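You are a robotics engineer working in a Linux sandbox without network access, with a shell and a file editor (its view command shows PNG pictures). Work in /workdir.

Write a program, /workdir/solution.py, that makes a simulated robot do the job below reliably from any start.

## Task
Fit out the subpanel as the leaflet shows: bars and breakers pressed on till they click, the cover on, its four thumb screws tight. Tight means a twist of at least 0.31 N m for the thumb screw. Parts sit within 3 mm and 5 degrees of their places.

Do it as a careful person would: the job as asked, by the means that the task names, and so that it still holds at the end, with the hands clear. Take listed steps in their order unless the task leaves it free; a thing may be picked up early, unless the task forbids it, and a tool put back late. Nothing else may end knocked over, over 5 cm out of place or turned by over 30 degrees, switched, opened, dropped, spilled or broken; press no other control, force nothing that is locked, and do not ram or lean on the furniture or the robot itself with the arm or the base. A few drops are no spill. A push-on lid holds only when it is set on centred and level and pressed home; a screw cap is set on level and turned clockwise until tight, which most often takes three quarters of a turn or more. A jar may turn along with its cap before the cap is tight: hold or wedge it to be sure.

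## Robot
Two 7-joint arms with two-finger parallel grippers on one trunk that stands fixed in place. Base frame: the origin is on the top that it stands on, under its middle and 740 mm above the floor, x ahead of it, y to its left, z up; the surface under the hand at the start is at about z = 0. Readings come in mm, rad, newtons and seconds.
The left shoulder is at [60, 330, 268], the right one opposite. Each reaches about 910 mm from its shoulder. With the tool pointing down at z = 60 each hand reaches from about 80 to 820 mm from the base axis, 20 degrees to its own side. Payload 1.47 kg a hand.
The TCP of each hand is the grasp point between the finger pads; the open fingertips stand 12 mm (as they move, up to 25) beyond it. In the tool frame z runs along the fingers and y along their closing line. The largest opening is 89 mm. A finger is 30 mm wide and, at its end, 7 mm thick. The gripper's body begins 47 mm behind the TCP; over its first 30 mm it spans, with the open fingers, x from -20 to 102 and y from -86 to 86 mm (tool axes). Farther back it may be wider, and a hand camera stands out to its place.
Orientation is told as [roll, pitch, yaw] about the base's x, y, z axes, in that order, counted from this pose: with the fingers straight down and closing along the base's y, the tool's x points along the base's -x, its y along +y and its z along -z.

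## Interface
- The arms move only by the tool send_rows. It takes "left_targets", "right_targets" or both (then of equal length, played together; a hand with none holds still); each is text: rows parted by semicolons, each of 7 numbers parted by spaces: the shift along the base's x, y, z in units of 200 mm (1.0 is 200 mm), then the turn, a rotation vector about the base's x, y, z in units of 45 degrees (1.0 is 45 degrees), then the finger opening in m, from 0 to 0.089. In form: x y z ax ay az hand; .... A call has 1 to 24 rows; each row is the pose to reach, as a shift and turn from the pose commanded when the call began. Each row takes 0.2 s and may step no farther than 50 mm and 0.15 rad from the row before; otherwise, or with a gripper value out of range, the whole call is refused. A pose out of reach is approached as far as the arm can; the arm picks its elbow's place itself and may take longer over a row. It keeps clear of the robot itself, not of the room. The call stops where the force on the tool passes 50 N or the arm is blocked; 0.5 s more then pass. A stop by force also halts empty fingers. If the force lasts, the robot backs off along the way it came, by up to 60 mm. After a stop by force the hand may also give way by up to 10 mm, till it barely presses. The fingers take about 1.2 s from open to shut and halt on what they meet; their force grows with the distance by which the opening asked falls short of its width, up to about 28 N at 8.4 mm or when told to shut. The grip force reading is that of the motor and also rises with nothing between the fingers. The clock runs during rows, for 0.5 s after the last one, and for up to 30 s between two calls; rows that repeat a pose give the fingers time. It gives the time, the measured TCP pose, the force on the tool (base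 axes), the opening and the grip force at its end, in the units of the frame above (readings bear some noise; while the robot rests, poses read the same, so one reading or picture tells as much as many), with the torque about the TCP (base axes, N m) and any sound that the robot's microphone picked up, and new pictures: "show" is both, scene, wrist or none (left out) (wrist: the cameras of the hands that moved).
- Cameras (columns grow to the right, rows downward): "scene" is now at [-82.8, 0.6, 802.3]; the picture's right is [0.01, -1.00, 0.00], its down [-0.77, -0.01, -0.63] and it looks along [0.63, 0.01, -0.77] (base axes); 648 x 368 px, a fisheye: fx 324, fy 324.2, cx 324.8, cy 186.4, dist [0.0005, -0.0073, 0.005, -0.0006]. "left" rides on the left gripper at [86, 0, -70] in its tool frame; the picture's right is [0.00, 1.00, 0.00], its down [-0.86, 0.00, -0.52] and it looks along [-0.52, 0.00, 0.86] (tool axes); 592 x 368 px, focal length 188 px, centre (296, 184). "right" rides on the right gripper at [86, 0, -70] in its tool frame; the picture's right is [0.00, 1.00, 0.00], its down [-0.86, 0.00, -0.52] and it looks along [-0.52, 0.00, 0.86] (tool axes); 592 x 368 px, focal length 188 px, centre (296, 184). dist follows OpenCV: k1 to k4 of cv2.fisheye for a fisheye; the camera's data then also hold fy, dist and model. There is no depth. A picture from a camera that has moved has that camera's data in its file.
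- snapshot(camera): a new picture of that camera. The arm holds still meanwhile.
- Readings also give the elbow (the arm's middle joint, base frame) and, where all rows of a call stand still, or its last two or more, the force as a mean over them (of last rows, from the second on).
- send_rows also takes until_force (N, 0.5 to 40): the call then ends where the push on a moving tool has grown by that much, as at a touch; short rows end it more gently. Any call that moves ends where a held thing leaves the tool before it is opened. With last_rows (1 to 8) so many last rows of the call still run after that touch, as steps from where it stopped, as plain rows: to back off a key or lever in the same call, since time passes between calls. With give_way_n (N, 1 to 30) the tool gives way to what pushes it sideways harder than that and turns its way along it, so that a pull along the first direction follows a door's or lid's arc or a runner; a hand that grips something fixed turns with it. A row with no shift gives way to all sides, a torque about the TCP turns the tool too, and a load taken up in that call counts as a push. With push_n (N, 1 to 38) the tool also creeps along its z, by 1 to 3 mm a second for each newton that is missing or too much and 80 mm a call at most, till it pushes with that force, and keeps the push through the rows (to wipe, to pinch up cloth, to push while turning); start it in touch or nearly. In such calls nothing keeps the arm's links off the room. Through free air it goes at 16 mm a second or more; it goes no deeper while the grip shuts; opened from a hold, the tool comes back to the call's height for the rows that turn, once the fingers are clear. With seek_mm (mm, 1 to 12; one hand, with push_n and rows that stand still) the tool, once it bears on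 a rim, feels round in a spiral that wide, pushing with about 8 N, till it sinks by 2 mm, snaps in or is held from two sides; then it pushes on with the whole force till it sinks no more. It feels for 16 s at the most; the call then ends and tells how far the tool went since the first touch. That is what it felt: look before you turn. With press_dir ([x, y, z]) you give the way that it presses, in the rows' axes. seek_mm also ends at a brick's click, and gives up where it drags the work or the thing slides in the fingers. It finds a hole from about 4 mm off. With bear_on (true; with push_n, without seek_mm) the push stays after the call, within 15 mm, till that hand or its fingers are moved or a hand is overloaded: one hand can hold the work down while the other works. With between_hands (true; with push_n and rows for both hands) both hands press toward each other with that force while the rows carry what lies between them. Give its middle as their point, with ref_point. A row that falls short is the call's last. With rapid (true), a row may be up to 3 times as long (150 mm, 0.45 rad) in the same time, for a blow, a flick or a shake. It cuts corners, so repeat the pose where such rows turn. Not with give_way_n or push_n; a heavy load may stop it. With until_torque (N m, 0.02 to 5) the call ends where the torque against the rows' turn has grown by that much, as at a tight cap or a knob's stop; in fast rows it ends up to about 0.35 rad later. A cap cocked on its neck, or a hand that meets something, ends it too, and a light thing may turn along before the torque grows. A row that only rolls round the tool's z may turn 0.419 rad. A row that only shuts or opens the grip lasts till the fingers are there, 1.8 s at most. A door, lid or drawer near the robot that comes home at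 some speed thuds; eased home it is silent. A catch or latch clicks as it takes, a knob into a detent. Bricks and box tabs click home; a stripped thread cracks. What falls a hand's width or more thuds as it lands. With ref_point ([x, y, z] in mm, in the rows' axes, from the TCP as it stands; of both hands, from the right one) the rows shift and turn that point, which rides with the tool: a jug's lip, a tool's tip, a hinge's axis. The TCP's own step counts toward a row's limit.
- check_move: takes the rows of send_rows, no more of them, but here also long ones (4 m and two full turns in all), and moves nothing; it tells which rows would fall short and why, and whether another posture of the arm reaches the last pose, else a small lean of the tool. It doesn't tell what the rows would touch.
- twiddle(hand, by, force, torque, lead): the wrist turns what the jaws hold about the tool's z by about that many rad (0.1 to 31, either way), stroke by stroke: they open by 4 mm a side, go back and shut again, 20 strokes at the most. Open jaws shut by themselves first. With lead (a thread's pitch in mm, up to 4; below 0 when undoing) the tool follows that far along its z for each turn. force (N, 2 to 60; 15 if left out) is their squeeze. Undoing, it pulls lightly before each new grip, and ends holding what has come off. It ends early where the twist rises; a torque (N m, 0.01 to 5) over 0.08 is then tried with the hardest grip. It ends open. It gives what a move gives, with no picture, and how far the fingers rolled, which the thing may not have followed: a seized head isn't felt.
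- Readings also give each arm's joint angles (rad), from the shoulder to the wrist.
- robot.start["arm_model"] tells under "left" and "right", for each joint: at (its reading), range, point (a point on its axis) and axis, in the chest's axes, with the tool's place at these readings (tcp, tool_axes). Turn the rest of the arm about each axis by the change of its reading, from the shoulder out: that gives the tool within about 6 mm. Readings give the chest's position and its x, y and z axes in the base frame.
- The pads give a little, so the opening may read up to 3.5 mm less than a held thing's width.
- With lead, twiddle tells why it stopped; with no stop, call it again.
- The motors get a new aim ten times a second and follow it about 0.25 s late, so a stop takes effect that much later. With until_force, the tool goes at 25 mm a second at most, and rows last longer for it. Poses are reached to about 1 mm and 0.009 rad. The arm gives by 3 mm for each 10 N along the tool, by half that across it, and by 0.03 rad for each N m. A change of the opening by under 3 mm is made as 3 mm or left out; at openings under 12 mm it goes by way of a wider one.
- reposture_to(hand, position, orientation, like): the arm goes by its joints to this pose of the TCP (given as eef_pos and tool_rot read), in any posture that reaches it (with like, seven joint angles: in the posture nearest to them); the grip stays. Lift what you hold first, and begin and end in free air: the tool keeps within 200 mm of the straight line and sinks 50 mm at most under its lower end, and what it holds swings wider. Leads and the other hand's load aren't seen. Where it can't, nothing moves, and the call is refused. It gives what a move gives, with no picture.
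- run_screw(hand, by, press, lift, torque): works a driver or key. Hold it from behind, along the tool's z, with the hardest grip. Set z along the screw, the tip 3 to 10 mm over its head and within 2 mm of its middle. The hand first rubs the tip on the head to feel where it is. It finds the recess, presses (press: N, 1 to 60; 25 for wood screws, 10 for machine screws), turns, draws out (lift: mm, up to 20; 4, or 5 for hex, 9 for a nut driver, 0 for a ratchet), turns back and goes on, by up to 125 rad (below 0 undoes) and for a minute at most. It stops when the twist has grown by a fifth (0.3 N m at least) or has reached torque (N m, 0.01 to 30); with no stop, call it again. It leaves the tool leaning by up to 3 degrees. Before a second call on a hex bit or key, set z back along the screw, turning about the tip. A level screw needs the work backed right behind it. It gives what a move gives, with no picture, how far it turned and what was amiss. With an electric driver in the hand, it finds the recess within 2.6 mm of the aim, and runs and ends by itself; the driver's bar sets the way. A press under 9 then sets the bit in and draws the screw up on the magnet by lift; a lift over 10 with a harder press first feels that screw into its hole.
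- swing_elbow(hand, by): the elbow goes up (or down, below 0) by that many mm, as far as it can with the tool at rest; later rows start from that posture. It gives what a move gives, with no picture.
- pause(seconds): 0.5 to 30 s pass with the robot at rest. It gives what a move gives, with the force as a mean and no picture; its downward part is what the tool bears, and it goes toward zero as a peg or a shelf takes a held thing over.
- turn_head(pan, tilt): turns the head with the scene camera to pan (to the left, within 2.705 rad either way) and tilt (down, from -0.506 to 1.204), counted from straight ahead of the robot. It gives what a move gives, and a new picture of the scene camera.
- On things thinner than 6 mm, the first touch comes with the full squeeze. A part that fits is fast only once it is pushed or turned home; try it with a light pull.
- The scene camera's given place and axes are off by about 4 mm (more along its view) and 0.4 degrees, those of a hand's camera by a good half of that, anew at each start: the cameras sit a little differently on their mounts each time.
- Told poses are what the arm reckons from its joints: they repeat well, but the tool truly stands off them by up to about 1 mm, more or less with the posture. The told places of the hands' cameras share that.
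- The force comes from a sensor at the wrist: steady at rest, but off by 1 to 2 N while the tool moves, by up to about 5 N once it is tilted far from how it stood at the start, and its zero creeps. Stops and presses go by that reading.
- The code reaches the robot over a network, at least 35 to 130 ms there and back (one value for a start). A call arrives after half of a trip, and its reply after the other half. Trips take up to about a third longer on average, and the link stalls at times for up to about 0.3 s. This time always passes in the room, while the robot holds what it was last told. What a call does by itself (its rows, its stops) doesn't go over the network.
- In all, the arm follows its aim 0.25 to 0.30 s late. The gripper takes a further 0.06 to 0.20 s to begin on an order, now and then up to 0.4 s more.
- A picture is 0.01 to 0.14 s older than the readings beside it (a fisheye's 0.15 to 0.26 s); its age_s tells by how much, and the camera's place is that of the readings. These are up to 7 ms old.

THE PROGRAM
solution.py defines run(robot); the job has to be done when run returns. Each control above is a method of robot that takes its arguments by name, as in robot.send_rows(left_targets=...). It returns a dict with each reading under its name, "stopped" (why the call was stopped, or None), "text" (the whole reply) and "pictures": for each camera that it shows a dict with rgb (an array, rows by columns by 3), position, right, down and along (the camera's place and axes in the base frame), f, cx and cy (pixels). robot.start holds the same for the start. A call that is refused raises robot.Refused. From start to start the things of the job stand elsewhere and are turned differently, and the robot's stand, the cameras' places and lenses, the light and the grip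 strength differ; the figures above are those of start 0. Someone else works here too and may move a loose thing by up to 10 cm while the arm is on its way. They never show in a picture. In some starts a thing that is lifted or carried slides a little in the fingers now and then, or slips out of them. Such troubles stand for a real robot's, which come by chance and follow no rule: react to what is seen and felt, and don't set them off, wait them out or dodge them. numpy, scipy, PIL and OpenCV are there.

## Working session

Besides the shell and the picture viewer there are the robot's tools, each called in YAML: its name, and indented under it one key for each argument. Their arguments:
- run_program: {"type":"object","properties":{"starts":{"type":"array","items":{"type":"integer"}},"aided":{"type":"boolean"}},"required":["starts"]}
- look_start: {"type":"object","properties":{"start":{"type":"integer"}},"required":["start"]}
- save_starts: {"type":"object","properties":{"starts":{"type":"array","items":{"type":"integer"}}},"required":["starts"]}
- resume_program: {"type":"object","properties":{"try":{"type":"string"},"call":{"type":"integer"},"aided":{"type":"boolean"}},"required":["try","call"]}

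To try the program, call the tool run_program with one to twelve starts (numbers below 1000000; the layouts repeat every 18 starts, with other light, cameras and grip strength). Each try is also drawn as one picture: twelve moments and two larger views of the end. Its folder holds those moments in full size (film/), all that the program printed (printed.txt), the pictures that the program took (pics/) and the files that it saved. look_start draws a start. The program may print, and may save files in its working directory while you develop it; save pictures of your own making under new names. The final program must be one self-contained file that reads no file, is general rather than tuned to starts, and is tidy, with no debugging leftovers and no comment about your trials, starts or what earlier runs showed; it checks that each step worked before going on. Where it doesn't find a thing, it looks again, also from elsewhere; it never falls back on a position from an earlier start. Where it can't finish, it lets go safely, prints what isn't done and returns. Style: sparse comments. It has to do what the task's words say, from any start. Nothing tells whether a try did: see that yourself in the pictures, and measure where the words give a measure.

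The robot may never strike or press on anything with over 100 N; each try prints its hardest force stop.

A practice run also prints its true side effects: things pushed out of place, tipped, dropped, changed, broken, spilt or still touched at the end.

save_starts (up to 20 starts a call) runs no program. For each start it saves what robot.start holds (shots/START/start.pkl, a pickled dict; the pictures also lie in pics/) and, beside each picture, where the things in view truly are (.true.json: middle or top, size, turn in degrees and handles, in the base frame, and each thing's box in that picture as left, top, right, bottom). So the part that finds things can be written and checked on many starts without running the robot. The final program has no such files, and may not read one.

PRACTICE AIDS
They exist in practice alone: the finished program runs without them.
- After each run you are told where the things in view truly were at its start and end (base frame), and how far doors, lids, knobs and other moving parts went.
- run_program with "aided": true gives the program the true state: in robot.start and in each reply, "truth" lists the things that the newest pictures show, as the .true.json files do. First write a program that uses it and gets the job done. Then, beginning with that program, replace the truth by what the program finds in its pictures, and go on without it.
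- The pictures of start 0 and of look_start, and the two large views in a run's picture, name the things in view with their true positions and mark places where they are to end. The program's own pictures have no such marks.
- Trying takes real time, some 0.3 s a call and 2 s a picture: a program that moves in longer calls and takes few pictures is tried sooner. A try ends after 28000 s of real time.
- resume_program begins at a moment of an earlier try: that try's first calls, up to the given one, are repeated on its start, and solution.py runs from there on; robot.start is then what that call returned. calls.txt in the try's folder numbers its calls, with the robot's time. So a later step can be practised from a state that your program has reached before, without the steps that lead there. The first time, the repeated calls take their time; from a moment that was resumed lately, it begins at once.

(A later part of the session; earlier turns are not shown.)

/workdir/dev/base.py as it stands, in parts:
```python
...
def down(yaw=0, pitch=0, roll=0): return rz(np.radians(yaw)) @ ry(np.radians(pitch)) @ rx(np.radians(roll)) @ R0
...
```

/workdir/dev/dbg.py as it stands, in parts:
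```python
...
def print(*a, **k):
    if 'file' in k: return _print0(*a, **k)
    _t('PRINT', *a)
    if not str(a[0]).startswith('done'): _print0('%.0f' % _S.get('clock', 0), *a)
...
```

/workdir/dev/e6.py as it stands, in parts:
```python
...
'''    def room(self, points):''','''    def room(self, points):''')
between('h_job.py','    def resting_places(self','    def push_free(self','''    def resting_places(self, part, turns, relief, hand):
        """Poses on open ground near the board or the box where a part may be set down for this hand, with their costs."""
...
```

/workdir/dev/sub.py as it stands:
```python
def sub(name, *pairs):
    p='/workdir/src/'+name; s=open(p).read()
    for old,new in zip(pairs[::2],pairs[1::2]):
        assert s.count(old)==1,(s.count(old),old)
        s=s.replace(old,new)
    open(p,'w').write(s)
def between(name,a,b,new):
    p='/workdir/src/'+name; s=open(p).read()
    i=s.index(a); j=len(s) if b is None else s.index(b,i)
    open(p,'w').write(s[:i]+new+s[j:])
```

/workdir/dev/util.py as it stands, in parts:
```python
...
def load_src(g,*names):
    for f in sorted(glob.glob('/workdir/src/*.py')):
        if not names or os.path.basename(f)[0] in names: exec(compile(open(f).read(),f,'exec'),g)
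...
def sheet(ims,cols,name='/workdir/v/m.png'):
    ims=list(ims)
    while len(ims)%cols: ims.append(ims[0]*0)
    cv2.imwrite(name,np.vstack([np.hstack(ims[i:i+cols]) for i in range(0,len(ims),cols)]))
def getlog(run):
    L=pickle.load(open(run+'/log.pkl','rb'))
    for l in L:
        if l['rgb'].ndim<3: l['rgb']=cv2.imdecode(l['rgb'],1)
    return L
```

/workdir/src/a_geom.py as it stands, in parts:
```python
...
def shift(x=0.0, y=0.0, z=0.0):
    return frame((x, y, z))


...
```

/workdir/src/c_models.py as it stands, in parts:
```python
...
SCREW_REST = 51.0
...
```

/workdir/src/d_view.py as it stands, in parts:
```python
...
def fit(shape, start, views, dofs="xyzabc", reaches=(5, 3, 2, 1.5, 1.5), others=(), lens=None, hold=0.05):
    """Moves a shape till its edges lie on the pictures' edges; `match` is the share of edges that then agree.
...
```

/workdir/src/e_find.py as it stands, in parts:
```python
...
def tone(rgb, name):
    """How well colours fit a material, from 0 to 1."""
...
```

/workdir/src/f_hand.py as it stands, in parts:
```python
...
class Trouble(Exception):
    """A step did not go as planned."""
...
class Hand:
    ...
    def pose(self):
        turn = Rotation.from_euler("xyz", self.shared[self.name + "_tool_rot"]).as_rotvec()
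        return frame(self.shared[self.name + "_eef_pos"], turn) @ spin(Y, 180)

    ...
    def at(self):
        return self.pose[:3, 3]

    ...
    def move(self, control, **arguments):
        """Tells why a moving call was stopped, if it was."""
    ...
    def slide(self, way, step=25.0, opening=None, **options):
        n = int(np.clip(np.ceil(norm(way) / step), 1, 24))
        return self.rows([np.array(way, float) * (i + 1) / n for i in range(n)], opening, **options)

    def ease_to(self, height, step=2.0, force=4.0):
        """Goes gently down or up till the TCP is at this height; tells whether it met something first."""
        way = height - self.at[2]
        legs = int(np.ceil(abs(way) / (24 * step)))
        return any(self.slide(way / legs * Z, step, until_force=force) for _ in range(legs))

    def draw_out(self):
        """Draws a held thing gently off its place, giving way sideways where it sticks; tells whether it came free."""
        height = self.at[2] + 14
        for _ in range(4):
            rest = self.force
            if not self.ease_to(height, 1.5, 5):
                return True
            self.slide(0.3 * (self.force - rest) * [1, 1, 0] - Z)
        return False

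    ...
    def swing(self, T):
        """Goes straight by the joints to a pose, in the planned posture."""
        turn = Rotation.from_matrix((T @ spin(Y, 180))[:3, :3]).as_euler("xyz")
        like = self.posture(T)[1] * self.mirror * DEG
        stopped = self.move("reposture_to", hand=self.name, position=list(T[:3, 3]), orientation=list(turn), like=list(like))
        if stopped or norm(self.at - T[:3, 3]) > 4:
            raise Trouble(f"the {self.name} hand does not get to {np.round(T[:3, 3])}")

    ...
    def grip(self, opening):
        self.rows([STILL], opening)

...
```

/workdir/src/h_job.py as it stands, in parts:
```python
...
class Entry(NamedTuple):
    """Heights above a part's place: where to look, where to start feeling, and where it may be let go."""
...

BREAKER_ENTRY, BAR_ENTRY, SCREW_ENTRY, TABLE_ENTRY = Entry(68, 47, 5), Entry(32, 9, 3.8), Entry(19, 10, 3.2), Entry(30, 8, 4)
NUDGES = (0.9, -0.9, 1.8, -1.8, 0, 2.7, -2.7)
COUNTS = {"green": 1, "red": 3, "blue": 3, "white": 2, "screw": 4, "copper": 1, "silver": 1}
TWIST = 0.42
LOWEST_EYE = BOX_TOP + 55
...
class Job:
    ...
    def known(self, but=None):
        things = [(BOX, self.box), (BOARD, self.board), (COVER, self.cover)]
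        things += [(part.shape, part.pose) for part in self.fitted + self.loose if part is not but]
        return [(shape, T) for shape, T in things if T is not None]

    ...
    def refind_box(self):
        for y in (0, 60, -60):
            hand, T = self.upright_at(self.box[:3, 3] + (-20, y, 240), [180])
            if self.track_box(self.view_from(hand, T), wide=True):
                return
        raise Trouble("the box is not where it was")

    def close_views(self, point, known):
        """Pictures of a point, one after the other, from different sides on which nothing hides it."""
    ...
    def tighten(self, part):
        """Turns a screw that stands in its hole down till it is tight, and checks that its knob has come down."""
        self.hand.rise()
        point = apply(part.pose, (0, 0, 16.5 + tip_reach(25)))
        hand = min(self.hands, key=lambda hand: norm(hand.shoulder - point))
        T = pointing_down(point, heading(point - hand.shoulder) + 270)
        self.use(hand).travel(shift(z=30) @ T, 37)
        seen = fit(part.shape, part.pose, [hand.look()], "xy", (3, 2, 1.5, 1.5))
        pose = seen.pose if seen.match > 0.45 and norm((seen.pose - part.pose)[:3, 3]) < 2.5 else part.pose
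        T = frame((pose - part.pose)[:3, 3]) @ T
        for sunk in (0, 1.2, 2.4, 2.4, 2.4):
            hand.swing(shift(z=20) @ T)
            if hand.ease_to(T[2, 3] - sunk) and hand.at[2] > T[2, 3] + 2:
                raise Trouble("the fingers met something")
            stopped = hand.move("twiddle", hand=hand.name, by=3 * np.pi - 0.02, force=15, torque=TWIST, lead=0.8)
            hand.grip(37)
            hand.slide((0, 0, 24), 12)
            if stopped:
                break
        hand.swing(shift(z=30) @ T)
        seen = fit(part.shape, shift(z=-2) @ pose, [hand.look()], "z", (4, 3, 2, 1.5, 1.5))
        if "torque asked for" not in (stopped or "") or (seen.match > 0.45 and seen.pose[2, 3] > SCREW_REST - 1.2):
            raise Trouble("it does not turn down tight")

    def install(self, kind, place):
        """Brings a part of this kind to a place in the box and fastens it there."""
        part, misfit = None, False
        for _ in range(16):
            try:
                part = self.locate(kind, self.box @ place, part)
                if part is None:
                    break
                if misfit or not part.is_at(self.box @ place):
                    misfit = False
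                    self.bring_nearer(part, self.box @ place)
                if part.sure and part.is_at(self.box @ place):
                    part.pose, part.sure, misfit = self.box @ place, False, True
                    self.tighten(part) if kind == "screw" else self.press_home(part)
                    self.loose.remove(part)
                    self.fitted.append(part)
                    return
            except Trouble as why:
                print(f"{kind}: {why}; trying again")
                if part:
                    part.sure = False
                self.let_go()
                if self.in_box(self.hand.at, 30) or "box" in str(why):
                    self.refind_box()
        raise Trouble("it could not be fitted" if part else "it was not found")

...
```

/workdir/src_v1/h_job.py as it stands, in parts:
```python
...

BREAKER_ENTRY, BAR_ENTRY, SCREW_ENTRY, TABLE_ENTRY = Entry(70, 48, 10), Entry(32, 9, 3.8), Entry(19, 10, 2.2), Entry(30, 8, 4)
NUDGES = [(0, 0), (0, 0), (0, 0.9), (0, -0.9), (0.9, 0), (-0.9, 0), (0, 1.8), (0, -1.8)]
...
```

```bash
cd /workdir && cat dev/sub.py && cat dev/dbg.py && cat dev/drop.py && cat dev/tr.sh dev/sum.py && ls dev runs | head -120
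```

```text
def sub(name, *pairs):
    p='/workdir/src/'+name; s=open(p).read()
    for old,new in zip(pairs[::2],pairs[1::2]):
        assert s.count(old)==1,(s.count(old),old)
        s=s.replace(old,new)
    open(p,'w').write(s)
def between(name,a,b,new):
    p='/workdir/src/'+name; s=open(p).read()
    i=s.index(a); j=len(s) if b is None else s.index(b,i)
    open(p,'w').write(s[:i]+new+s[j:])


import pickle as _pk, time as _time, sys as _sys, traceback as _tb
np.set_printoptions(precision=1, suppress=True, linewidth=200)
_LOG, _S, _N, _JOB, _STATES = [], {}, [0], [], []
_F = open('trace.txt', 'w')
def _t(*a):
    print('%4.0f #%d' % (_S.get('clock', 0), _N[0]), *a, file=_F, flush=True)
def _who(skip=2):
    names, f = [], _sys._getframe(skip)
    while f and len(names) < 5:
        n = f.f_code.co_name
        if not n.startswith(('_', '<')) and n not in ('call', 'rows', 'run', 'install', 'move', 'slide', 'carry'): names.append(n)
        f = f.f_back
    return '<'.join(names[:4])
def _p(T):
    return '%s tilt %.0f yaw %.1f' % (T[:3, 3], angle(T[:3, 2], Z), heading(T[:3, 0]))
def lean_and_yaw(T):
    lean = unit(np.cross(-Z, T[:3, 2])) * angle(-Z, T[:3, 2]) * DEG
    return lean, heading(-(frame(turn=-lean) @ T)[:3, 0])
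_call0 = Hand.call
def _call(self, control, **a):
    _N[0] += 1
    try: r = _call0(self, control, **a)
    except Trouble as e:
        _N[0] -= 1; _t('  REFUSED', control, e); raise
    _S.update(self.shared)
    if control != 'snapshot':
        lean, yaw = lean_and_yaw(self.pose)
        extra = [l[:200] for l in r['text'].splitlines() if not l.startswith(('clock', 'left_', 'right_', 'chest', 'head', 'truth', 'pictures', 'left joints', 'right joints', 'stops so', 'hardest press'))]
        extra = [e.replace('the force on the tool changed by as much as was asked', 'TOUCH')[:(60 if 'TOUCH' in e or 'as much as' in e else 200)] for e in extra]
        _t('    .', self.name[0], _who(), self.at, 'ln', (lean[:2] / DEG).round(), 'yaw %.0f' % yaw, 'F', self.force, *(['T', (1000 * np.array(self.shared[self.name + '_torque'])).round()] if r['stopped'] else []), 'op', self.opening, *extra, 'J', (np.array(self.shared[self.name + '_joint angles']) / DEG).round().astype(int))
    return r
Hand.call = _call
_look0 = Hand.look
def _look(self):
    v = _look0(self)
    picture = self.shared['pictures'][self.name]
    _LOG.append(dict(picture, tool=self.pose, opening=self.opening, cam=self.name, lens=self.lens.copy(), gain=self.gain.copy(), tag=_who(), truth=self.shared.get('truth'), clock=self.shared['clock'], call=_N[0], joints=self.shared[self.name + '_joint angles']))
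    _t('   look', len(_LOG) - 1, self.name[0], _who())
    return v
Hand.look = _look
def _wrap(owner, name, before=None, after=None):
    f0 = owner[name] if isinstance(owner, dict) else getattr(owner, name)
    def _f(*a, **k):
        if before: before(*a, **k)
        c = _time.process_time()
        r = f0(*a, **k)
        if after: after(r, _time.process_time() - c, *a, **k)
        return r
    owner.__setitem__(name, _f) if isinstance(owner, dict) else setattr(owner, name, _f)
def _state(job):
    return dict(call=_N[0], box=job.box, board=job.board, cover=job.cover, hand=job.hand.name, lens=[h.lens.copy() for h in job.hands], gain=[h.gain.copy() for h in job.hands],
                loose=[(p.kind, p.pose, p.sure, list(p.failed)) for p in job.loose], fitted=[(p.kind, p.pose) for p in job.fitted])
def _plan(m, c, job, part, goal):
    _STATES.append(dict(_state(job), what='plan', part=job.loose.index(part), goal=goal))
    if not m: return _t('PLAN none', part.kind, _p(part.pose), 'cpu %.1f' % c)
    a, b = part.pose @ m.grasp, m.target @ m.grasp
    _t('PLAN', part.kind, _p(part.pose), '->', _p(m.target), m.hand.name, 'cost %.0f w %s op %s rel %s' % (m.cost, m.width, m.opening, m.release), 'g', m.grasp[:3, 3], 'leans %.0f %.0f' % (angle(a[:3, 2], -Z), angle(b[:3, 2], -Z)), 'cpu %.1f' % c)
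_wrap(Job, 'plan', after=_plan)
_wrap(Job, 'install', before=lambda job, kind, place: (_JOB.append(job), _STATES.append(dict(_state(job), what='install ' + kind)), _t('INSTALL', kind, place[:3, 3])))
_wrap(Job, 'install_cover', before=lambda job: (_STATES.append(dict(_state(job), what='cover')), _t('INSTALL cover')))
_wrap(Job, 'survey', after=lambda r, c, job, keep=None: (_t('SURVEY cpu %.0f board' % c, _p(job.board)), [_t('   ', p.kind, _p(p.pose)) for p in job.loose]))
_wrap(Job, 'calibrate', after=lambda r, c, job, h: _t('CAL', h.name, _p(job.box), (h.lens / LENS_DOUBT)))
_wrap(Job, 'inspect', after=lambda r, c, job, kind, point, guess=None: _t('INSPECT', kind, point, '->', r and _p(r.pose), 'cpu %.0f' % c))
_wrap(Job, 'hunt', before=lambda job, kind, point: _t('HUNT', kind))
_wrap(Job, 'push_free', before=lambda job, part, goal, limit: _t('PUSH', part.kind))
_wrap(Job, 'let_go', before=lambda job: _t('LET GO'))
_wrap(Job, 'locate_cover', after=lambda r, c, job, g: _t('COVER', r is not None and _p(r)))
_wrap(Job, 'cover_in_hand', after=lambda r, c, job, g: _t('  cover_in_hand d', (inv(r) - inv(g))[:3, 3], 'turn', rotvec(inv(r) @ g) / DEG))
_fit0 = fit
def fit(shape, start, views, *a, **k):
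    r = _fit0(shape, start, views, *a, **k)
    n = _sys._getframe(1).f_code.co_name
    if n in ('sighted', 'track_box', 'tighten', 'pick_cover', 'locate_cover', 'calibrate', 'press_home', 'put_cover', 'check'):
        _t('  fit', n, 'd', (r.pose - start)[:3, 3], 'turn', rotvec(r.pose @ inv(start)) / DEG, 'm %.2f' % r.match)
    return r
_best0 = best_fit
def best_fit(shape, guesses, *a, **k):
    r = _best0(shape, guesses, *a, **k)
    if _sys._getframe(1).f_code.co_name in ('pick', 'track_box'):
        _t('  fit', _sys._getframe(1).f_code.co_name, 'd', (r.pose - guesses[0])[:3, 3], 'turn', rotvec(r.pose @ inv(guesses[0])) / DEG, 'm %.2f' % r.match)
    return r
_wrap(globals(), 'in_hand', after=lambda r, c, kind, grasp, view, **k: _t('  in_hand d', (inv(r) - inv(grasp))[:3, 3], 'turn', rotvec(inv(r) @ grasp) / DEG, 'm %.2f' % _fit0(SHAPES[kind], inv(r), [view.within(view.tool)], '', (1.5,)).match))
_wrap(globals(), 'find_parts', after=lambda r, c, kind, count, views, *a: count == 1 and _t('  found', kind, len(views), [('%.2f' % f.match, _p(f.pose)) for f in r], 'cpu %.0f' % c))
_wrap(globals(), 'find_tumbled', after=lambda r, c, kind, *a: _t('  tumbled', kind, [('%.2f' % f.match, _p(f.pose)) for f in r], 'cpu %.0f' % c))
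_wrap(Job, 'inspect', before=lambda job, kind, point, guess=None: _STATES.append(dict(_state(job), what='inspect', kind=kind, point=point, guess=guess, look=len(_LOG))))
_print0 = print
def print(*a, **k):
    if 'file' in k: return _print0(*a, **k)
    _t('PRINT', *a)
    if not str(a[0]).startswith('done'): _print0('%.0f' % _S.get('clock', 0), *a)
_run0 = run
def run(robot):
    try: _run0(robot)
    except Exception:
        _t(_tb.format_exc()); _print0(_tb.format_exc()[-900:])
    finally:
        _t('END'); _print0('end', _S.get('clock'), 'calls', _N[0], 'pics', len(_LOG), 'cpu %.0f' % _time.process_time())
        for l in _LOG: l['rgb'] = cv2.imencode('.png', l['rgb'])[1]
        _pk.dump(_LOG, open('log.pkl', 'wb')); _pk.dump(_STATES, open('states.pkl', 'wb'))


_RNG, _DROPS = [None], [0]
_PDROP = dict(screw=0.3, copper=0.4, silver=0.4)
_lift0, _carry0 = Job.lift, Job.carry
def _carry(self, part, move):
    _S['move'], _S['kind'] = move, part.kind
    try: return _carry0(self, part, move)
    finally: _S['move'] = None
def _lift(self, hand):
    move, rng = _S.get('move'), _RNG[0]
    if move is None or _DROPS[0] >= 1 or rng.random() > _PDROP.get(_S['kind'], 0.4):
        return _lift0(self, hand)
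    _DROPS[0] += 1
    hand.ease_to(hand.at[2] + 14, 1.5, 8)
    way = rng.uniform(0, 1) * hand.too_low(hand.pose) * Z
    mode = 'rise'
    if rng.random() < 0.65:
        mode = 'travel'
        hand.rise(12)
        T = shift(z=60) @ move.target @ move.grasp
        above = shift(z=hand.too_low(T)) @ T
        u = rng.uniform(0, 1) ** 0.7
        poses = [hand.tool_at(hand.joints + k * (hand.posture(above)[1] - hand.joints)) for k in (u, u + 0.02)]
        hand.travel(shift(z=hand.too_low(poses[0])) @ poses[0])
        way = unit(poses[1][:3, 3] - poses[0][:3, 3]) * [1, 1, 0] * 60 * min(1, 4 * (1 - u))
    else:
        hand.slide(way, 12)
        way = 20 * Z
    load, hand.load = hand.load, hand.load[:0]
    hand.slide(way, norm(way) / 2 + 0.1, opening=hand.opening + 16)
    hand.grip(hand.opening + 10); hand.grip(0)
    _t('DROP', _S['kind'], mode, hand.at)
    raise Slipped("harness drop")
Job.lift, Job.carry = _lift, _carry
_install0 = Job.install
def _install(self, kind, place):
    _DROPS[0] = 0
    try: _install0(self, kind, place)
    except Trouble as e:
        _t('FAILED', kind, e); _print0('FAILED', kind, e)
Job.install = _install
_run1 = _run0
def _run0(robot):
    _RNG[0] = np.random.default_rng(int(robot.start['pictures']['scene']['rgb'].sum()))
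    _run1(robot)
_print1 = print
def print(*a, **k):
    return _print0(*a, **k) if 'file' in k else _t('PRINT', *a)
#!/bin/bash
# tr.sh run t0 t1 [all]
f=/workdir/runs/$1/trace.txt
if [ "$4" = all ]; then awk -v a=$2 -v b=$3 '$1>=a && $1<=b' $f
elif [ "$4" = top ]; then awk -v a=$2 -v b=$3 '$1>=a && $1<=b' $f | grep -v '^ *[0-9]* #[0-9]*     \.' | grep -v ' look '
else awk -v a=$2 -v b=$3 '$1>=a && $1<=b' $f | grep -v 'follow<\|settle_at<'; fi | sed 's/hardest press of base, trunk or arm so far: [0-9]* N//; s/stopped in row \([0-9]*\) ([a-z]* hand): /@\1 /; s/; the commanded.*//; s/<carry//; s/slide<lower/lower/; s/  */ /g; s/-0\.\([] ]\)/0\1/g; s/\.\([] ]\)/\1/g' | cut -c1-190
import sys,glob,re,pickle,collections
import numpy as np
NAME=dict(screw='thumb',copper='ground',silver='neutral',green='double')
for run in sorted(glob.glob('runs/%s*'%sys.argv[1])):
    T=open(run+'/trace.txt').read().splitlines()
    try: L=pickle.load(open(run+'/log.pkl','rb'))
    except Exception: L=[]
    idx=[i for i,l in enumerate(T) if ' INSTALL ' in l]+[len(T)-1]
    print(run[5:]); dead=0
    for a,b in zip(idx,idx[1:]):
        seg=T[a:b]; t0,t1=int(T[a].split()[0]),int(T[b].split()[0]); kind=T[a].split()[3]
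        drops=[l for l in seg if ' DROP ' in l or 'slipped out' in l]; tr=[re.sub(r'.*PRINT \w+: |; trying again|\[.*\]','',l)[:22] for l in seg if 'PRINT' in l and 'done' not in l and 'harness' not in l]
        fail=any('FAILED' in l for l in seg)
        if not (drops or tr or fail): continue
        if fail and dead: continue
        dead|=fail and kind not in('screw','copper','silver')
        where=''
        if drops:
            d=drops[0]; td=int(d.split()[0]); where=' '.join(d.split()[4:5])+'@%d'%td
            before={(tuple(x['centre'])) for l in L if l['clock']<td for x in l['truth'] or []}
            for l in L:
                if td<l['clock']<t1:
                    new=[x for x in l['truth'] or [] if x['name'].startswith(NAME.get(kind,'plug')) and all(np.abs(np.subtract(x['centre'],c)).max()>2 for c in before)]
                    if new: where+=' -> '+' '.join('%s t%d'%([int(v) for v in x['centre']],x['tilt']) for x in new[:2]); break
        n=lambda w: sum(w in l for l in seg)
        print('  ','FAIL' if fail else 'ok  ',kind,'%d+%d'%(t0,t1-t0),where,'i%d s%d h%d p%d'%(n('INSPECT'),n('SURVEY'),n('HUNT'),n('PUSH')),*['%s x%d;'%kv for kv in collections.Counter(tr).items()])
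dev:
a.py
ba.py
base.py
build.sh
c1.py
c2.py
c3.py
c4.py
c5.py
c6.py
c7.py
crop.py
data.py
dbg.py
drop.py
e1.py
e2.py
e3.py
e4.py
e5.py
e6.py
g1.py
k1.py
k2.py
k3.py
k4.py
l1.py
leaf.py
lens0.pkl
m1.py
m2.py
m3.py
meas.py
mkb.py
mks.py
mkstate.py
mkt.py
mont.py
ortho.py
p1.py
p2.py
p3.py
p4.py
p5.py
p6.py
p7.py
p8.py
s1.py
s2.py
sag.py
sg.py
state.py
sub.py
sum.py
t1.py
t10.py
t11.py
t2.py
t3.py
t4.py
t5.py
t6.py
t7.py
t8.py
t9.py
tg.py
tr.sh
tri.py
truth.py
tum.py
u1.py
u2.py
u3.py
u4.py
u5.py
u6.py
u7.py
util.py
v1.py
v2.py
v3.py
w1.py
w10.py
w11.py
w12.py
w13.py
w14.py
w15.py
w16.py
w2.py
w3.py
w4.py
w5.py
w6.py
w7.py
w8.py
w9.py

runs:
002_start1
003_start0
004_start0
005_start0
006_start0
007_start0
008_start0
008_start1
008_start2
008_start3
008_start4
008_start5
008_start6
008_start7
008_start8
009_start10
009_start11
009_start12
009_start13
009_start14
```

```bash
cd /workdir && cat dev/u7.py dev/u6.py dev/w12.py dev/v3.py dev/util.py dev/data.py
```

```text
import sys,glob; sys.path.insert(0,'/workdir/dev')
from data import *
from multiprocessing import Pool
load_src(globals())
sh=SHAPES['screw']
def one(run):
    L=getlog('runs/'+run); S=pickle.load(open('runs/%s/states.pkl'%run,'rb'))
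    s=[s for s in S if s['what'].startswith('install')]
    if not s: return run,''
    s=s[0]; ls=[l for l in L if 'survey' in l['tag']][:4]; V=views(globals(),ls,True)
    known=[(BOX,s['box']),(BOARD,s['board'])]+[(SHAPES[q[0]],q[1]) for q in s['loose'] if q[0] in COLOURS]
    tr=[np.array(t) for t in {tuple(t['centre']) for l in ls for t in l['truth'] if t['name']=='thumb screw'}]
    r=find_parts('screw',4,V,known,Relief(known).levels)
    return run,' '.join('%.2f%s'%(f.match,'' if min(norm(sh.middle(f.pose)-t) for t in tr)<5 else '!%s'%sh.middle(f.pose).round()) for f in r)+' /%d'%len(tr)
if __name__=='__main__':
    runs=[d.split('/')[1] for p in sys.argv[1:] for d in sorted(glob.glob('runs/%s_*/states.pkl'%p))]
    with Pool(2) as p:
        for r in p.map(one,runs): print(r[0][1:].replace('_start','/'),r[1],end=' | ')
import sys; sys.path.insert(0,'/workdir/dev')
from data import *
from multiprocessing import Pool
load_src(globals())
import os
exec(os.environ.get('PATCH',''))
D=pickle.load(open('v/screws.pkl','rb')); sh=SHAPES['screw']
def one(i):
    d=D[i]; s=d['s']; V=views(globals(),d['ls'],True)
    known=[(BOX,s['box']),(BOARD,s['board'])]+[(COVER,s['cover'])]*(s['cover'] is not None)+[(SHAPES[k],T) for k,T in s['fitted']]+[(SHAPES[p[0]],p[1]) for p in s['loose']]
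    inb=bool((abs(apply(inv(s['box']),s['point'])[:2])<BOX_HALF+40).all())
    r=find_parts('screw',1,V,known,Relief(known).levels,s['guess'],inb)
    if not r: return (i,'miss' if d['near'] else 'none',0,None,None)
    m=sh.middle(r[0].pose); e=min([norm(m-t) for t in d['free']],default=99)
    return (i,'hit' if e<5 else 'off' if e<25 else 'ghost',r[0].match,r[0].pose,r[0].count)
if __name__=='__main__':
    bad=set(range(207,219))|{3,4,6,11,46,47,48,68,203}
    with Pool(2) as p: R=p.map(one,[i for i in range(len(D)) if i not in bad])
    pickle.dump(R,open('v/u6.pkl','wb'))
    from collections import Counter
    print(Counter(r[1] for r in R))
    for kind in ('hit','off','ghost'): print(kind,' '.join('%.2f/%.0f'%m for m in sorted([(r[2],r[4]) for r in R if r[1]==kind],key=lambda m:m[0])[::1 if kind=='hit' else -1][:22]))
    for r in R:
        d=D[r[0]]
        if r[1] in sys.argv[1:]: print(r[0],r[1],d['run'][1:].replace('_start','/'),int(d['t']),len(d['ls']),'g' if d['s']['guess'] is not None else '-',d['near'][:1],*([] if r[3] is None else ['%.2f %.0f'%(r[2],r[4]),sh.middle(r[3]).round(),int(angle(r[3][:3,2],Z))]))
import sys; sys.path.insert(0,'/workdir/dev')
from data import *
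load_src(globals())
run=sys.argv[1]; L=getlog('runs/'+run); S=pickle.load(open('runs/%s/states.pkl'%run,'rb')); ims=[]
for t in eval(sys.argv[2]):
    s=[s for s in S if s['what']=='inspect' and s['look']<len(L) and L[s['look']]['clock']<=t][-1]
    ls=[l for l in L[s['look']:s['look']+4] if 'inspect' in l['tag']]; V=views(globals(),ls,True)
    known=[(BOX,s['box']),(BOARD,s['board'])]+[(COVER,s['cover'])]*(s['cover'] is not None)+[(SHAPES[k],T) for k,T in s['fitted']]+[(SHAPES[p[0]],p[1]) for p in s['loose']]
    r=find_parts(s['kind'],1,V,known,Relief(known).levels,s['guess'],len(sys.argv)>3); sh=SHAPES[s['kind']]
    print(t,len(V),[('%.2f'%f.match,sh.middle(f.pose),f.pose[:3,2],f.pose[:3,1]) for f in r])
    T=r[0].pose if r else frame(s['point'])
    ims+=[draw(globals(),v,[(sh,T)],2,(180,130)) for v in V]+[np.zeros((260,360,3),np.uint8)]*(4-len(V))
sheet(ims,4)
import sys; sys.path.insert(0,'/workdir/dev')
from data import *
ims=[]
for run,ks in eval(sys.argv[1]):
    L=getlog('runs/'+run)
    for k in ks: ims.append(L[k]['rgb'][:305,:,::-1])
sheet(ims,int(sys.argv[2]) if len(sys.argv)>2 else 3)
import pickle,sys,glob,os
import numpy as np,cv2
np.set_printoptions(precision=2,suppress=True,linewidth=170)
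def load_src(g,*names):
    for f in sorted(glob.glob('/workdir/src/*.py')):
        if not names or os.path.basename(f)[0] in names: exec(compile(open(f).read(),f,'exec'),g)
def draw(g,view,items,sc=3,crop=None,gamma=.7,pad=25):
    im=cv2.resize(view.rgb[...,::-1],None,fx=sc,fy=sc,interpolation=cv2.INTER_CUBIC);im=(255*(im/255.)**gamma).astype(np.uint8)
    allp=[]
    for k,(sh,T) in enumerate(items):
        idx=sh.seen(g['apply'](g['inv'](T),view.eye));P=g['apply'](T,sh.rows[idx,:3]);uv=view.project(P);ok=view.shows(P)
        for p,o in zip(uv,ok):
            if o: cv2.circle(im,tuple(int(v) for v in ((p+.5)*sc-.5)*8),int(7 if sc<4 else 11),[(0,255,255),(255,0,255),(255,255,0),(0,255,0)][k%4],-1,cv2.LINE_AA,3)
        allp.append(uv)
    if crop:
        c=view.project(items[0][1][:3,3]) if len(crop)==2 else crop[2:]
        w,h=crop[:2];x=int(np.clip(c[0]-w/2,0,592-w));y=int(np.clip(c[1]-h/2,0,368-h))
        im=im[int(y*sc):int(y*sc)+int(h*sc),int(x*sc):int(x*sc)+int(w*sc)]
    return im
def sheet(ims,cols,name='/workdir/v/m.png'):
    ims=list(ims)
    while len(ims)%cols: ims.append(ims[0]*0)
    cv2.imwrite(name,np.vstack([np.hstack(ims[i:i+cols]) for i in range(0,len(ims),cols)]))
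def getlog(run):
    L=pickle.load(open(run+'/log.pkl','rb'))
    for l in L:
        if l['rgb'].ndim<3: l['rgb']=cv2.imdecode(l['rgb'],1)
    return L
import sys; sys.path.insert(0,'/workdir/dev')
from util import *
def runs(s): return f'/workdir/runs/00{8 if s in (0,1,2,3,4,5,6,8) else 9}_start{s}'
BOXY={0:-120,1:-120,2:-120,3:-20,4:-20,5:-120,6:-120,7:-70,8:-120,9:-20,10:-120,11:-20,12:-20,13:80,14:-70,15:-120,16:-120,17:-70}
def log(s): return getlog(runs(s) if isinstance(s,int) else s)
def views(g,L,own=False):
    lens={'left':np.zeros(10),'right':np.zeros(10)}
    gain={'left':np.ones(3),'right':np.ones(3)}
    return [g['View'](l,l['tool'],l['opening'],l['lens'] if own else lens[l['cam']],l['gain'] if own else gain[l['cam']]) for l in L]
class FakeRobot:
    Refused=Exception
    def __init__(s): s.start={h+k:v for h in ('left','right') for k,v in (('_eef_pos',[400,0,300]),('_tool_rot',[0,0,0]))}
def job_from(g,s):
    job=g['Job'](FakeRobot()); job.box,job.board,job.cover=s['box'],s['board'],s['cover']; job.board_home=job.board[:3,3]
    job.hand=job.left if s['hand']=='left' else job.right
    job.fitted=[g['Part'](k,T) for k,T in s['fitted']]
    for k,T,sure,failed in s['loose']:
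        p=g['Part'](k,T); p.sure,p.failed=sure,list(failed); job.loose.append(p)
    return job
```

```bash
cd /workdir && cat > /tmp/e.py <<'EOF'
import sys; sys.path.insert(0,'/workdir/dev')
from sub import *
sub('h_job.py','Entry(19, 10, 3.2)','Entry(19, 10, 2.2)','TWIST = 0.42','TWIST = 0.39')
sub('f_hand.py','''        height = self.at[2] + 14
        for _ in range(4):
            rest = self.force
''','''        height, rest = self.at[2] + 14, self.force
        for _ in range(4):
''')
between('h_job.py','        for sunk in (0, 1.2, 2.4, 2.4, 2.4):','    def install(self, kind, place)','''        for sunk in (0, 1.2, 2.4, 2.4, 2.4):
            hand.swing(shift(z=20) @ T)
            if hand.ease_to(T[2, 3] - sunk) and hand.at[2] > T[2, 3] + 2:
                raise Trouble("the fingers met something")
            stopped = hand.move("twiddle", hand=hand.name, by=3 * np.pi - 0.02, force=15, torque=TWIST, lead=0.8)
            hand.grip(37)
            hand.slide((0, 0, 24), 12)
            if stopped:
                break
        self.refind_box()
        if "torque asked for" not in (stopped or "") or (sunk < 2 and not self.has_come_down(part)):
            raise Trouble("it does not turn down tight")

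    def has_come_down(self, screw):
        views = list(itertools.islice(self.close_views(screw.middle, self.known(but=screw)), 2))
        return fit(screw.shape, shift(z=-1.5) @ screw.pose, views, "xyz", (4, 3, 2, 1.5, 1.5)).pose[2, 3] < SCREW_REST - 1.5

''')
sub('h_job.py','till it is tight, and checks that its knob has come down."""','till it is tight; after an early stop, its knob must be seen down."""')
EOF
python3 /tmp/e.py; python3 dev/v3.py "[('029_start124',[0,1,6,11,12,13])]" 3; dev/tr.sh 029_start124 0 200 top | head -60
```

```text
 26 #18 fit calibrate d [0.8 3.9 0 ] turn [ 0 0 0] m 0.84
 26 #18 fit calibrate d [0 0.1 0 ] turn [ 0 0 0] m 0.86
 26 #18 CAL right [ 497.8 -117.7 0 ] tilt 0 yaw -0.1 [-1.7 0.1 0.2 -0.1 0.4 -0.5 -0.4 -0.1 0.1 0.3]
 38 #29 fit calibrate d [-0.9 -1.7 0 ] turn [ 0 0 -0.2] m 0.84
 38 #29 fit calibrate d [0 0 0] turn [ 0 0 -0.1] m 0.86
 38 #29 CAL left [ 496.9 -119.4 0 ] tilt 0 yaw -0.4 [-0.8 0 -0.2 -0.1 -0.2 0.6 0.4 0 0.1 0.1]
 50 #39 found green 4 [('0.69', '[423.9 292.8 17.7] tilt 0 yaw -3.2')] cpu 1
 50 #39 found copper 4 [('0.57', '[637.2 608.6 18.7] tilt 170 yaw -178.8')] cpu 5
 50 #39 found silver 4 [('0.57', '[697.9 588.4 45.8] tilt 90 yaw -90.6')] cpu 5
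 50 #39 SURVEY cpu 60 board [603.9 195.2 0 ] tilt 0 yaw -3.0
 50 #39 green [423.9 292.8 17.7] tilt 0 yaw -3.2
 50 #39 red [534.4 198.8 17.7] tilt 0 yaw -3.0
 50 #39 red [429.4 96.5 17.7] tilt 0 yaw 176.4
 50 #39 blue [420.5 223.4 17.7] tilt 0 yaw -4.1
 50 #39 blue [537.1 252.7 17.7] tilt 0 yaw -3.2
 50 #39 white [540.1 306.6 17.7] tilt 0 yaw -3.6
 50 #39 screw [613.6 104.6 6.7] tilt 0 yaw 1.3
 50 #39 screw [626.8 399.1 12.6] tilt 90 yaw -89.6
 50 #39 copper [637.2 608.6 18.7] tilt 170 yaw -178.8
 50 #39 silver [697.9 588.4 45.8] tilt 90 yaw -90.6
 50 #39 PRINT done: finding the box and the parts
 50 #39 INSTALL silver [-72 45 29.6]
 84 #43 found silver 2 [('0.57', '[744.3 725 45.8] tilt 90 yaw -90.6')] cpu 2
 93 #47 found silver 4 [] cpu 5
 93 #47 INSPECT silver [692.1 588.4 45.8] -> None cpu 7
 106 #55 found green 4 [('0.72', '[424.2 293.5 17.7] tilt 0 yaw -3.1')] cpu 1
 106 #55 found copper 4 [('0.80', '[650.3 61.7 16.1] tilt 22 yaw -4.7')] cpu 2
 106 #55 found silver 4 [('0.72', '[697 184.7 10 ] tilt 94 yaw -141.9')] cpu 1
 106 #55 SURVEY cpu 43 board [529 199.4 0 ] tilt 0 yaw -3.2
 106 #55 green [424.2 293.5 17.7] tilt 0 yaw -3.1
 106 #55 red [534.4 199.2 17.7] tilt 0 yaw -4.0
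 106 #55 red [412.6 98 17.7] tilt 0 yaw -2.8
 106 #55 blue [419.8 224.1 17.7] tilt 0 yaw -3.3
 106 #55 blue [536.8 253.2 17.7] tilt 0 yaw -2.9
 106 #55 white [539.8 307.1 17.7] tilt 0 yaw -3.2
 106 #55 screw [620.5 224.7 6.7] tilt 0 yaw 0.7
 106 #55 screw [617.3 164.2 6.7] tilt 0 yaw -0.3
 106 #55 screw [620.8 358.7 12.6] tilt 92 yaw -130.9
 106 #55 screw [450.4 158.9 17.7] tilt 0 yaw -0.5
 106 #55 copper [650.3 61.7 16.1] tilt 22 yaw -4.7
 106 #55 silver [697 184.7 10 ] tilt 94 yaw -141.9
 140 #59 found silver 2 [('0.82', '[697 184.3 5.9] tilt 90 yaw 175.6')] cpu 1
 140 #59 INSPECT silver [702.8 185 9.6] -> [697 184.3 5.9] tilt 90 yaw 175.6 cpu 1
 140 #59 PLAN none silver [697 184.3 5.9] tilt 90 yaw 175.6 cpu 3.3
 140 #59 PUSH silver
 140 #59 PLAN none silver [695.5 214.2 5.9] tilt 90 yaw 175.6 cpu 3.2
 140 #59 PRINT silver: there is no room to grasp it; trying again
 140 #59 LET GO
 153 #63 found silver 2 [('0.78', '[697 184.5 5.9] tilt 90 yaw 9.6')] cpu 1
 153 #63 INSPECT silver [702.8 184.5 5.9] -> [697 184.5 5.9] tilt 90 yaw 9.6 cpu 1
 153 #63 PLAN none silver [697 184.5 5.9] tilt 90 yaw 9.6 cpu 3.0
 153 #63 PUSH silver
 153 #63 PLAN none silver [695.5 214.5 5.9] tilt 90 yaw 9.6 cpu 3.1
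 153 #63 PRINT silver: there is no room to grasp it; trying again
 153 #63 LET GO
 166 #67 found silver 2 [('0.81', '[696.9 184.6 5.9] tilt 90 yaw -171.2')] cpu 1
 166 #67 INSPECT silver [702.8 184.8 5.9] -> [696.9 184.6 5.9] tilt 90 yaw -171.2 cpu 1
 166 #67 PLAN none silver [696.9 184.6 5.9] tilt 90 yaw -171.2 cpu 3.1
 166 #67 PUSH silver
 166 #67 PLAN none silver [695.4 214.6 5.9] tilt 90 yaw -171.2 cpu 3.3
```

View /workdir/v/m.png

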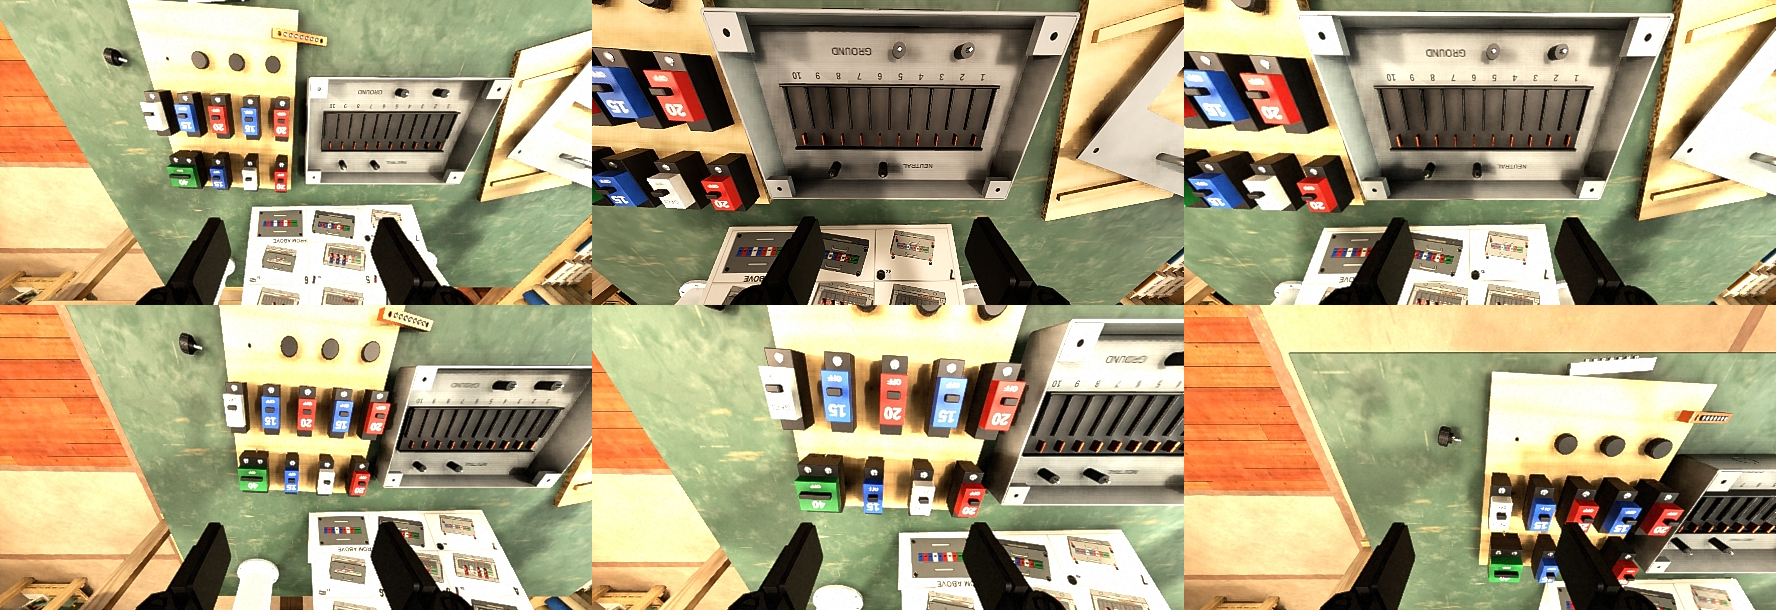

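```bash
cd /workdir && cat > dev/x1.py <<'EOF'
import sys; sys.path.insert(0,'/workdir/dev')
from data import *
load_src(globals())
run=sys.argv[1]; L=getlog('runs/'+run); ks=eval(sys.argv[2]); names=sys.argv[3].split(',')
ims=[]
for k in ks:
    v=views(globals(),[L[k]],True)[0]; im=v.img*v.gain; print(k,L[k]['tag'],v.gain)
    ims.append(im[:305,:,::-1].clip(0,255).astype(np.uint8))
    ims.append((255*np.dstack([tone(im,n) for n in names[::-1]])[:305]).astype(np.uint8))
sheet(ims,2)
EOF
python3 dev/x1.py 029_start124 "[11,13,17]" wood,mat,black
```

```text
11 view_from<prepare [1.   1.   1.01]
13 view_from<survey<prepare [1.   1.   1.01]
17 view_from<close_views<inspect<refind [1.   1.   1.01]
```

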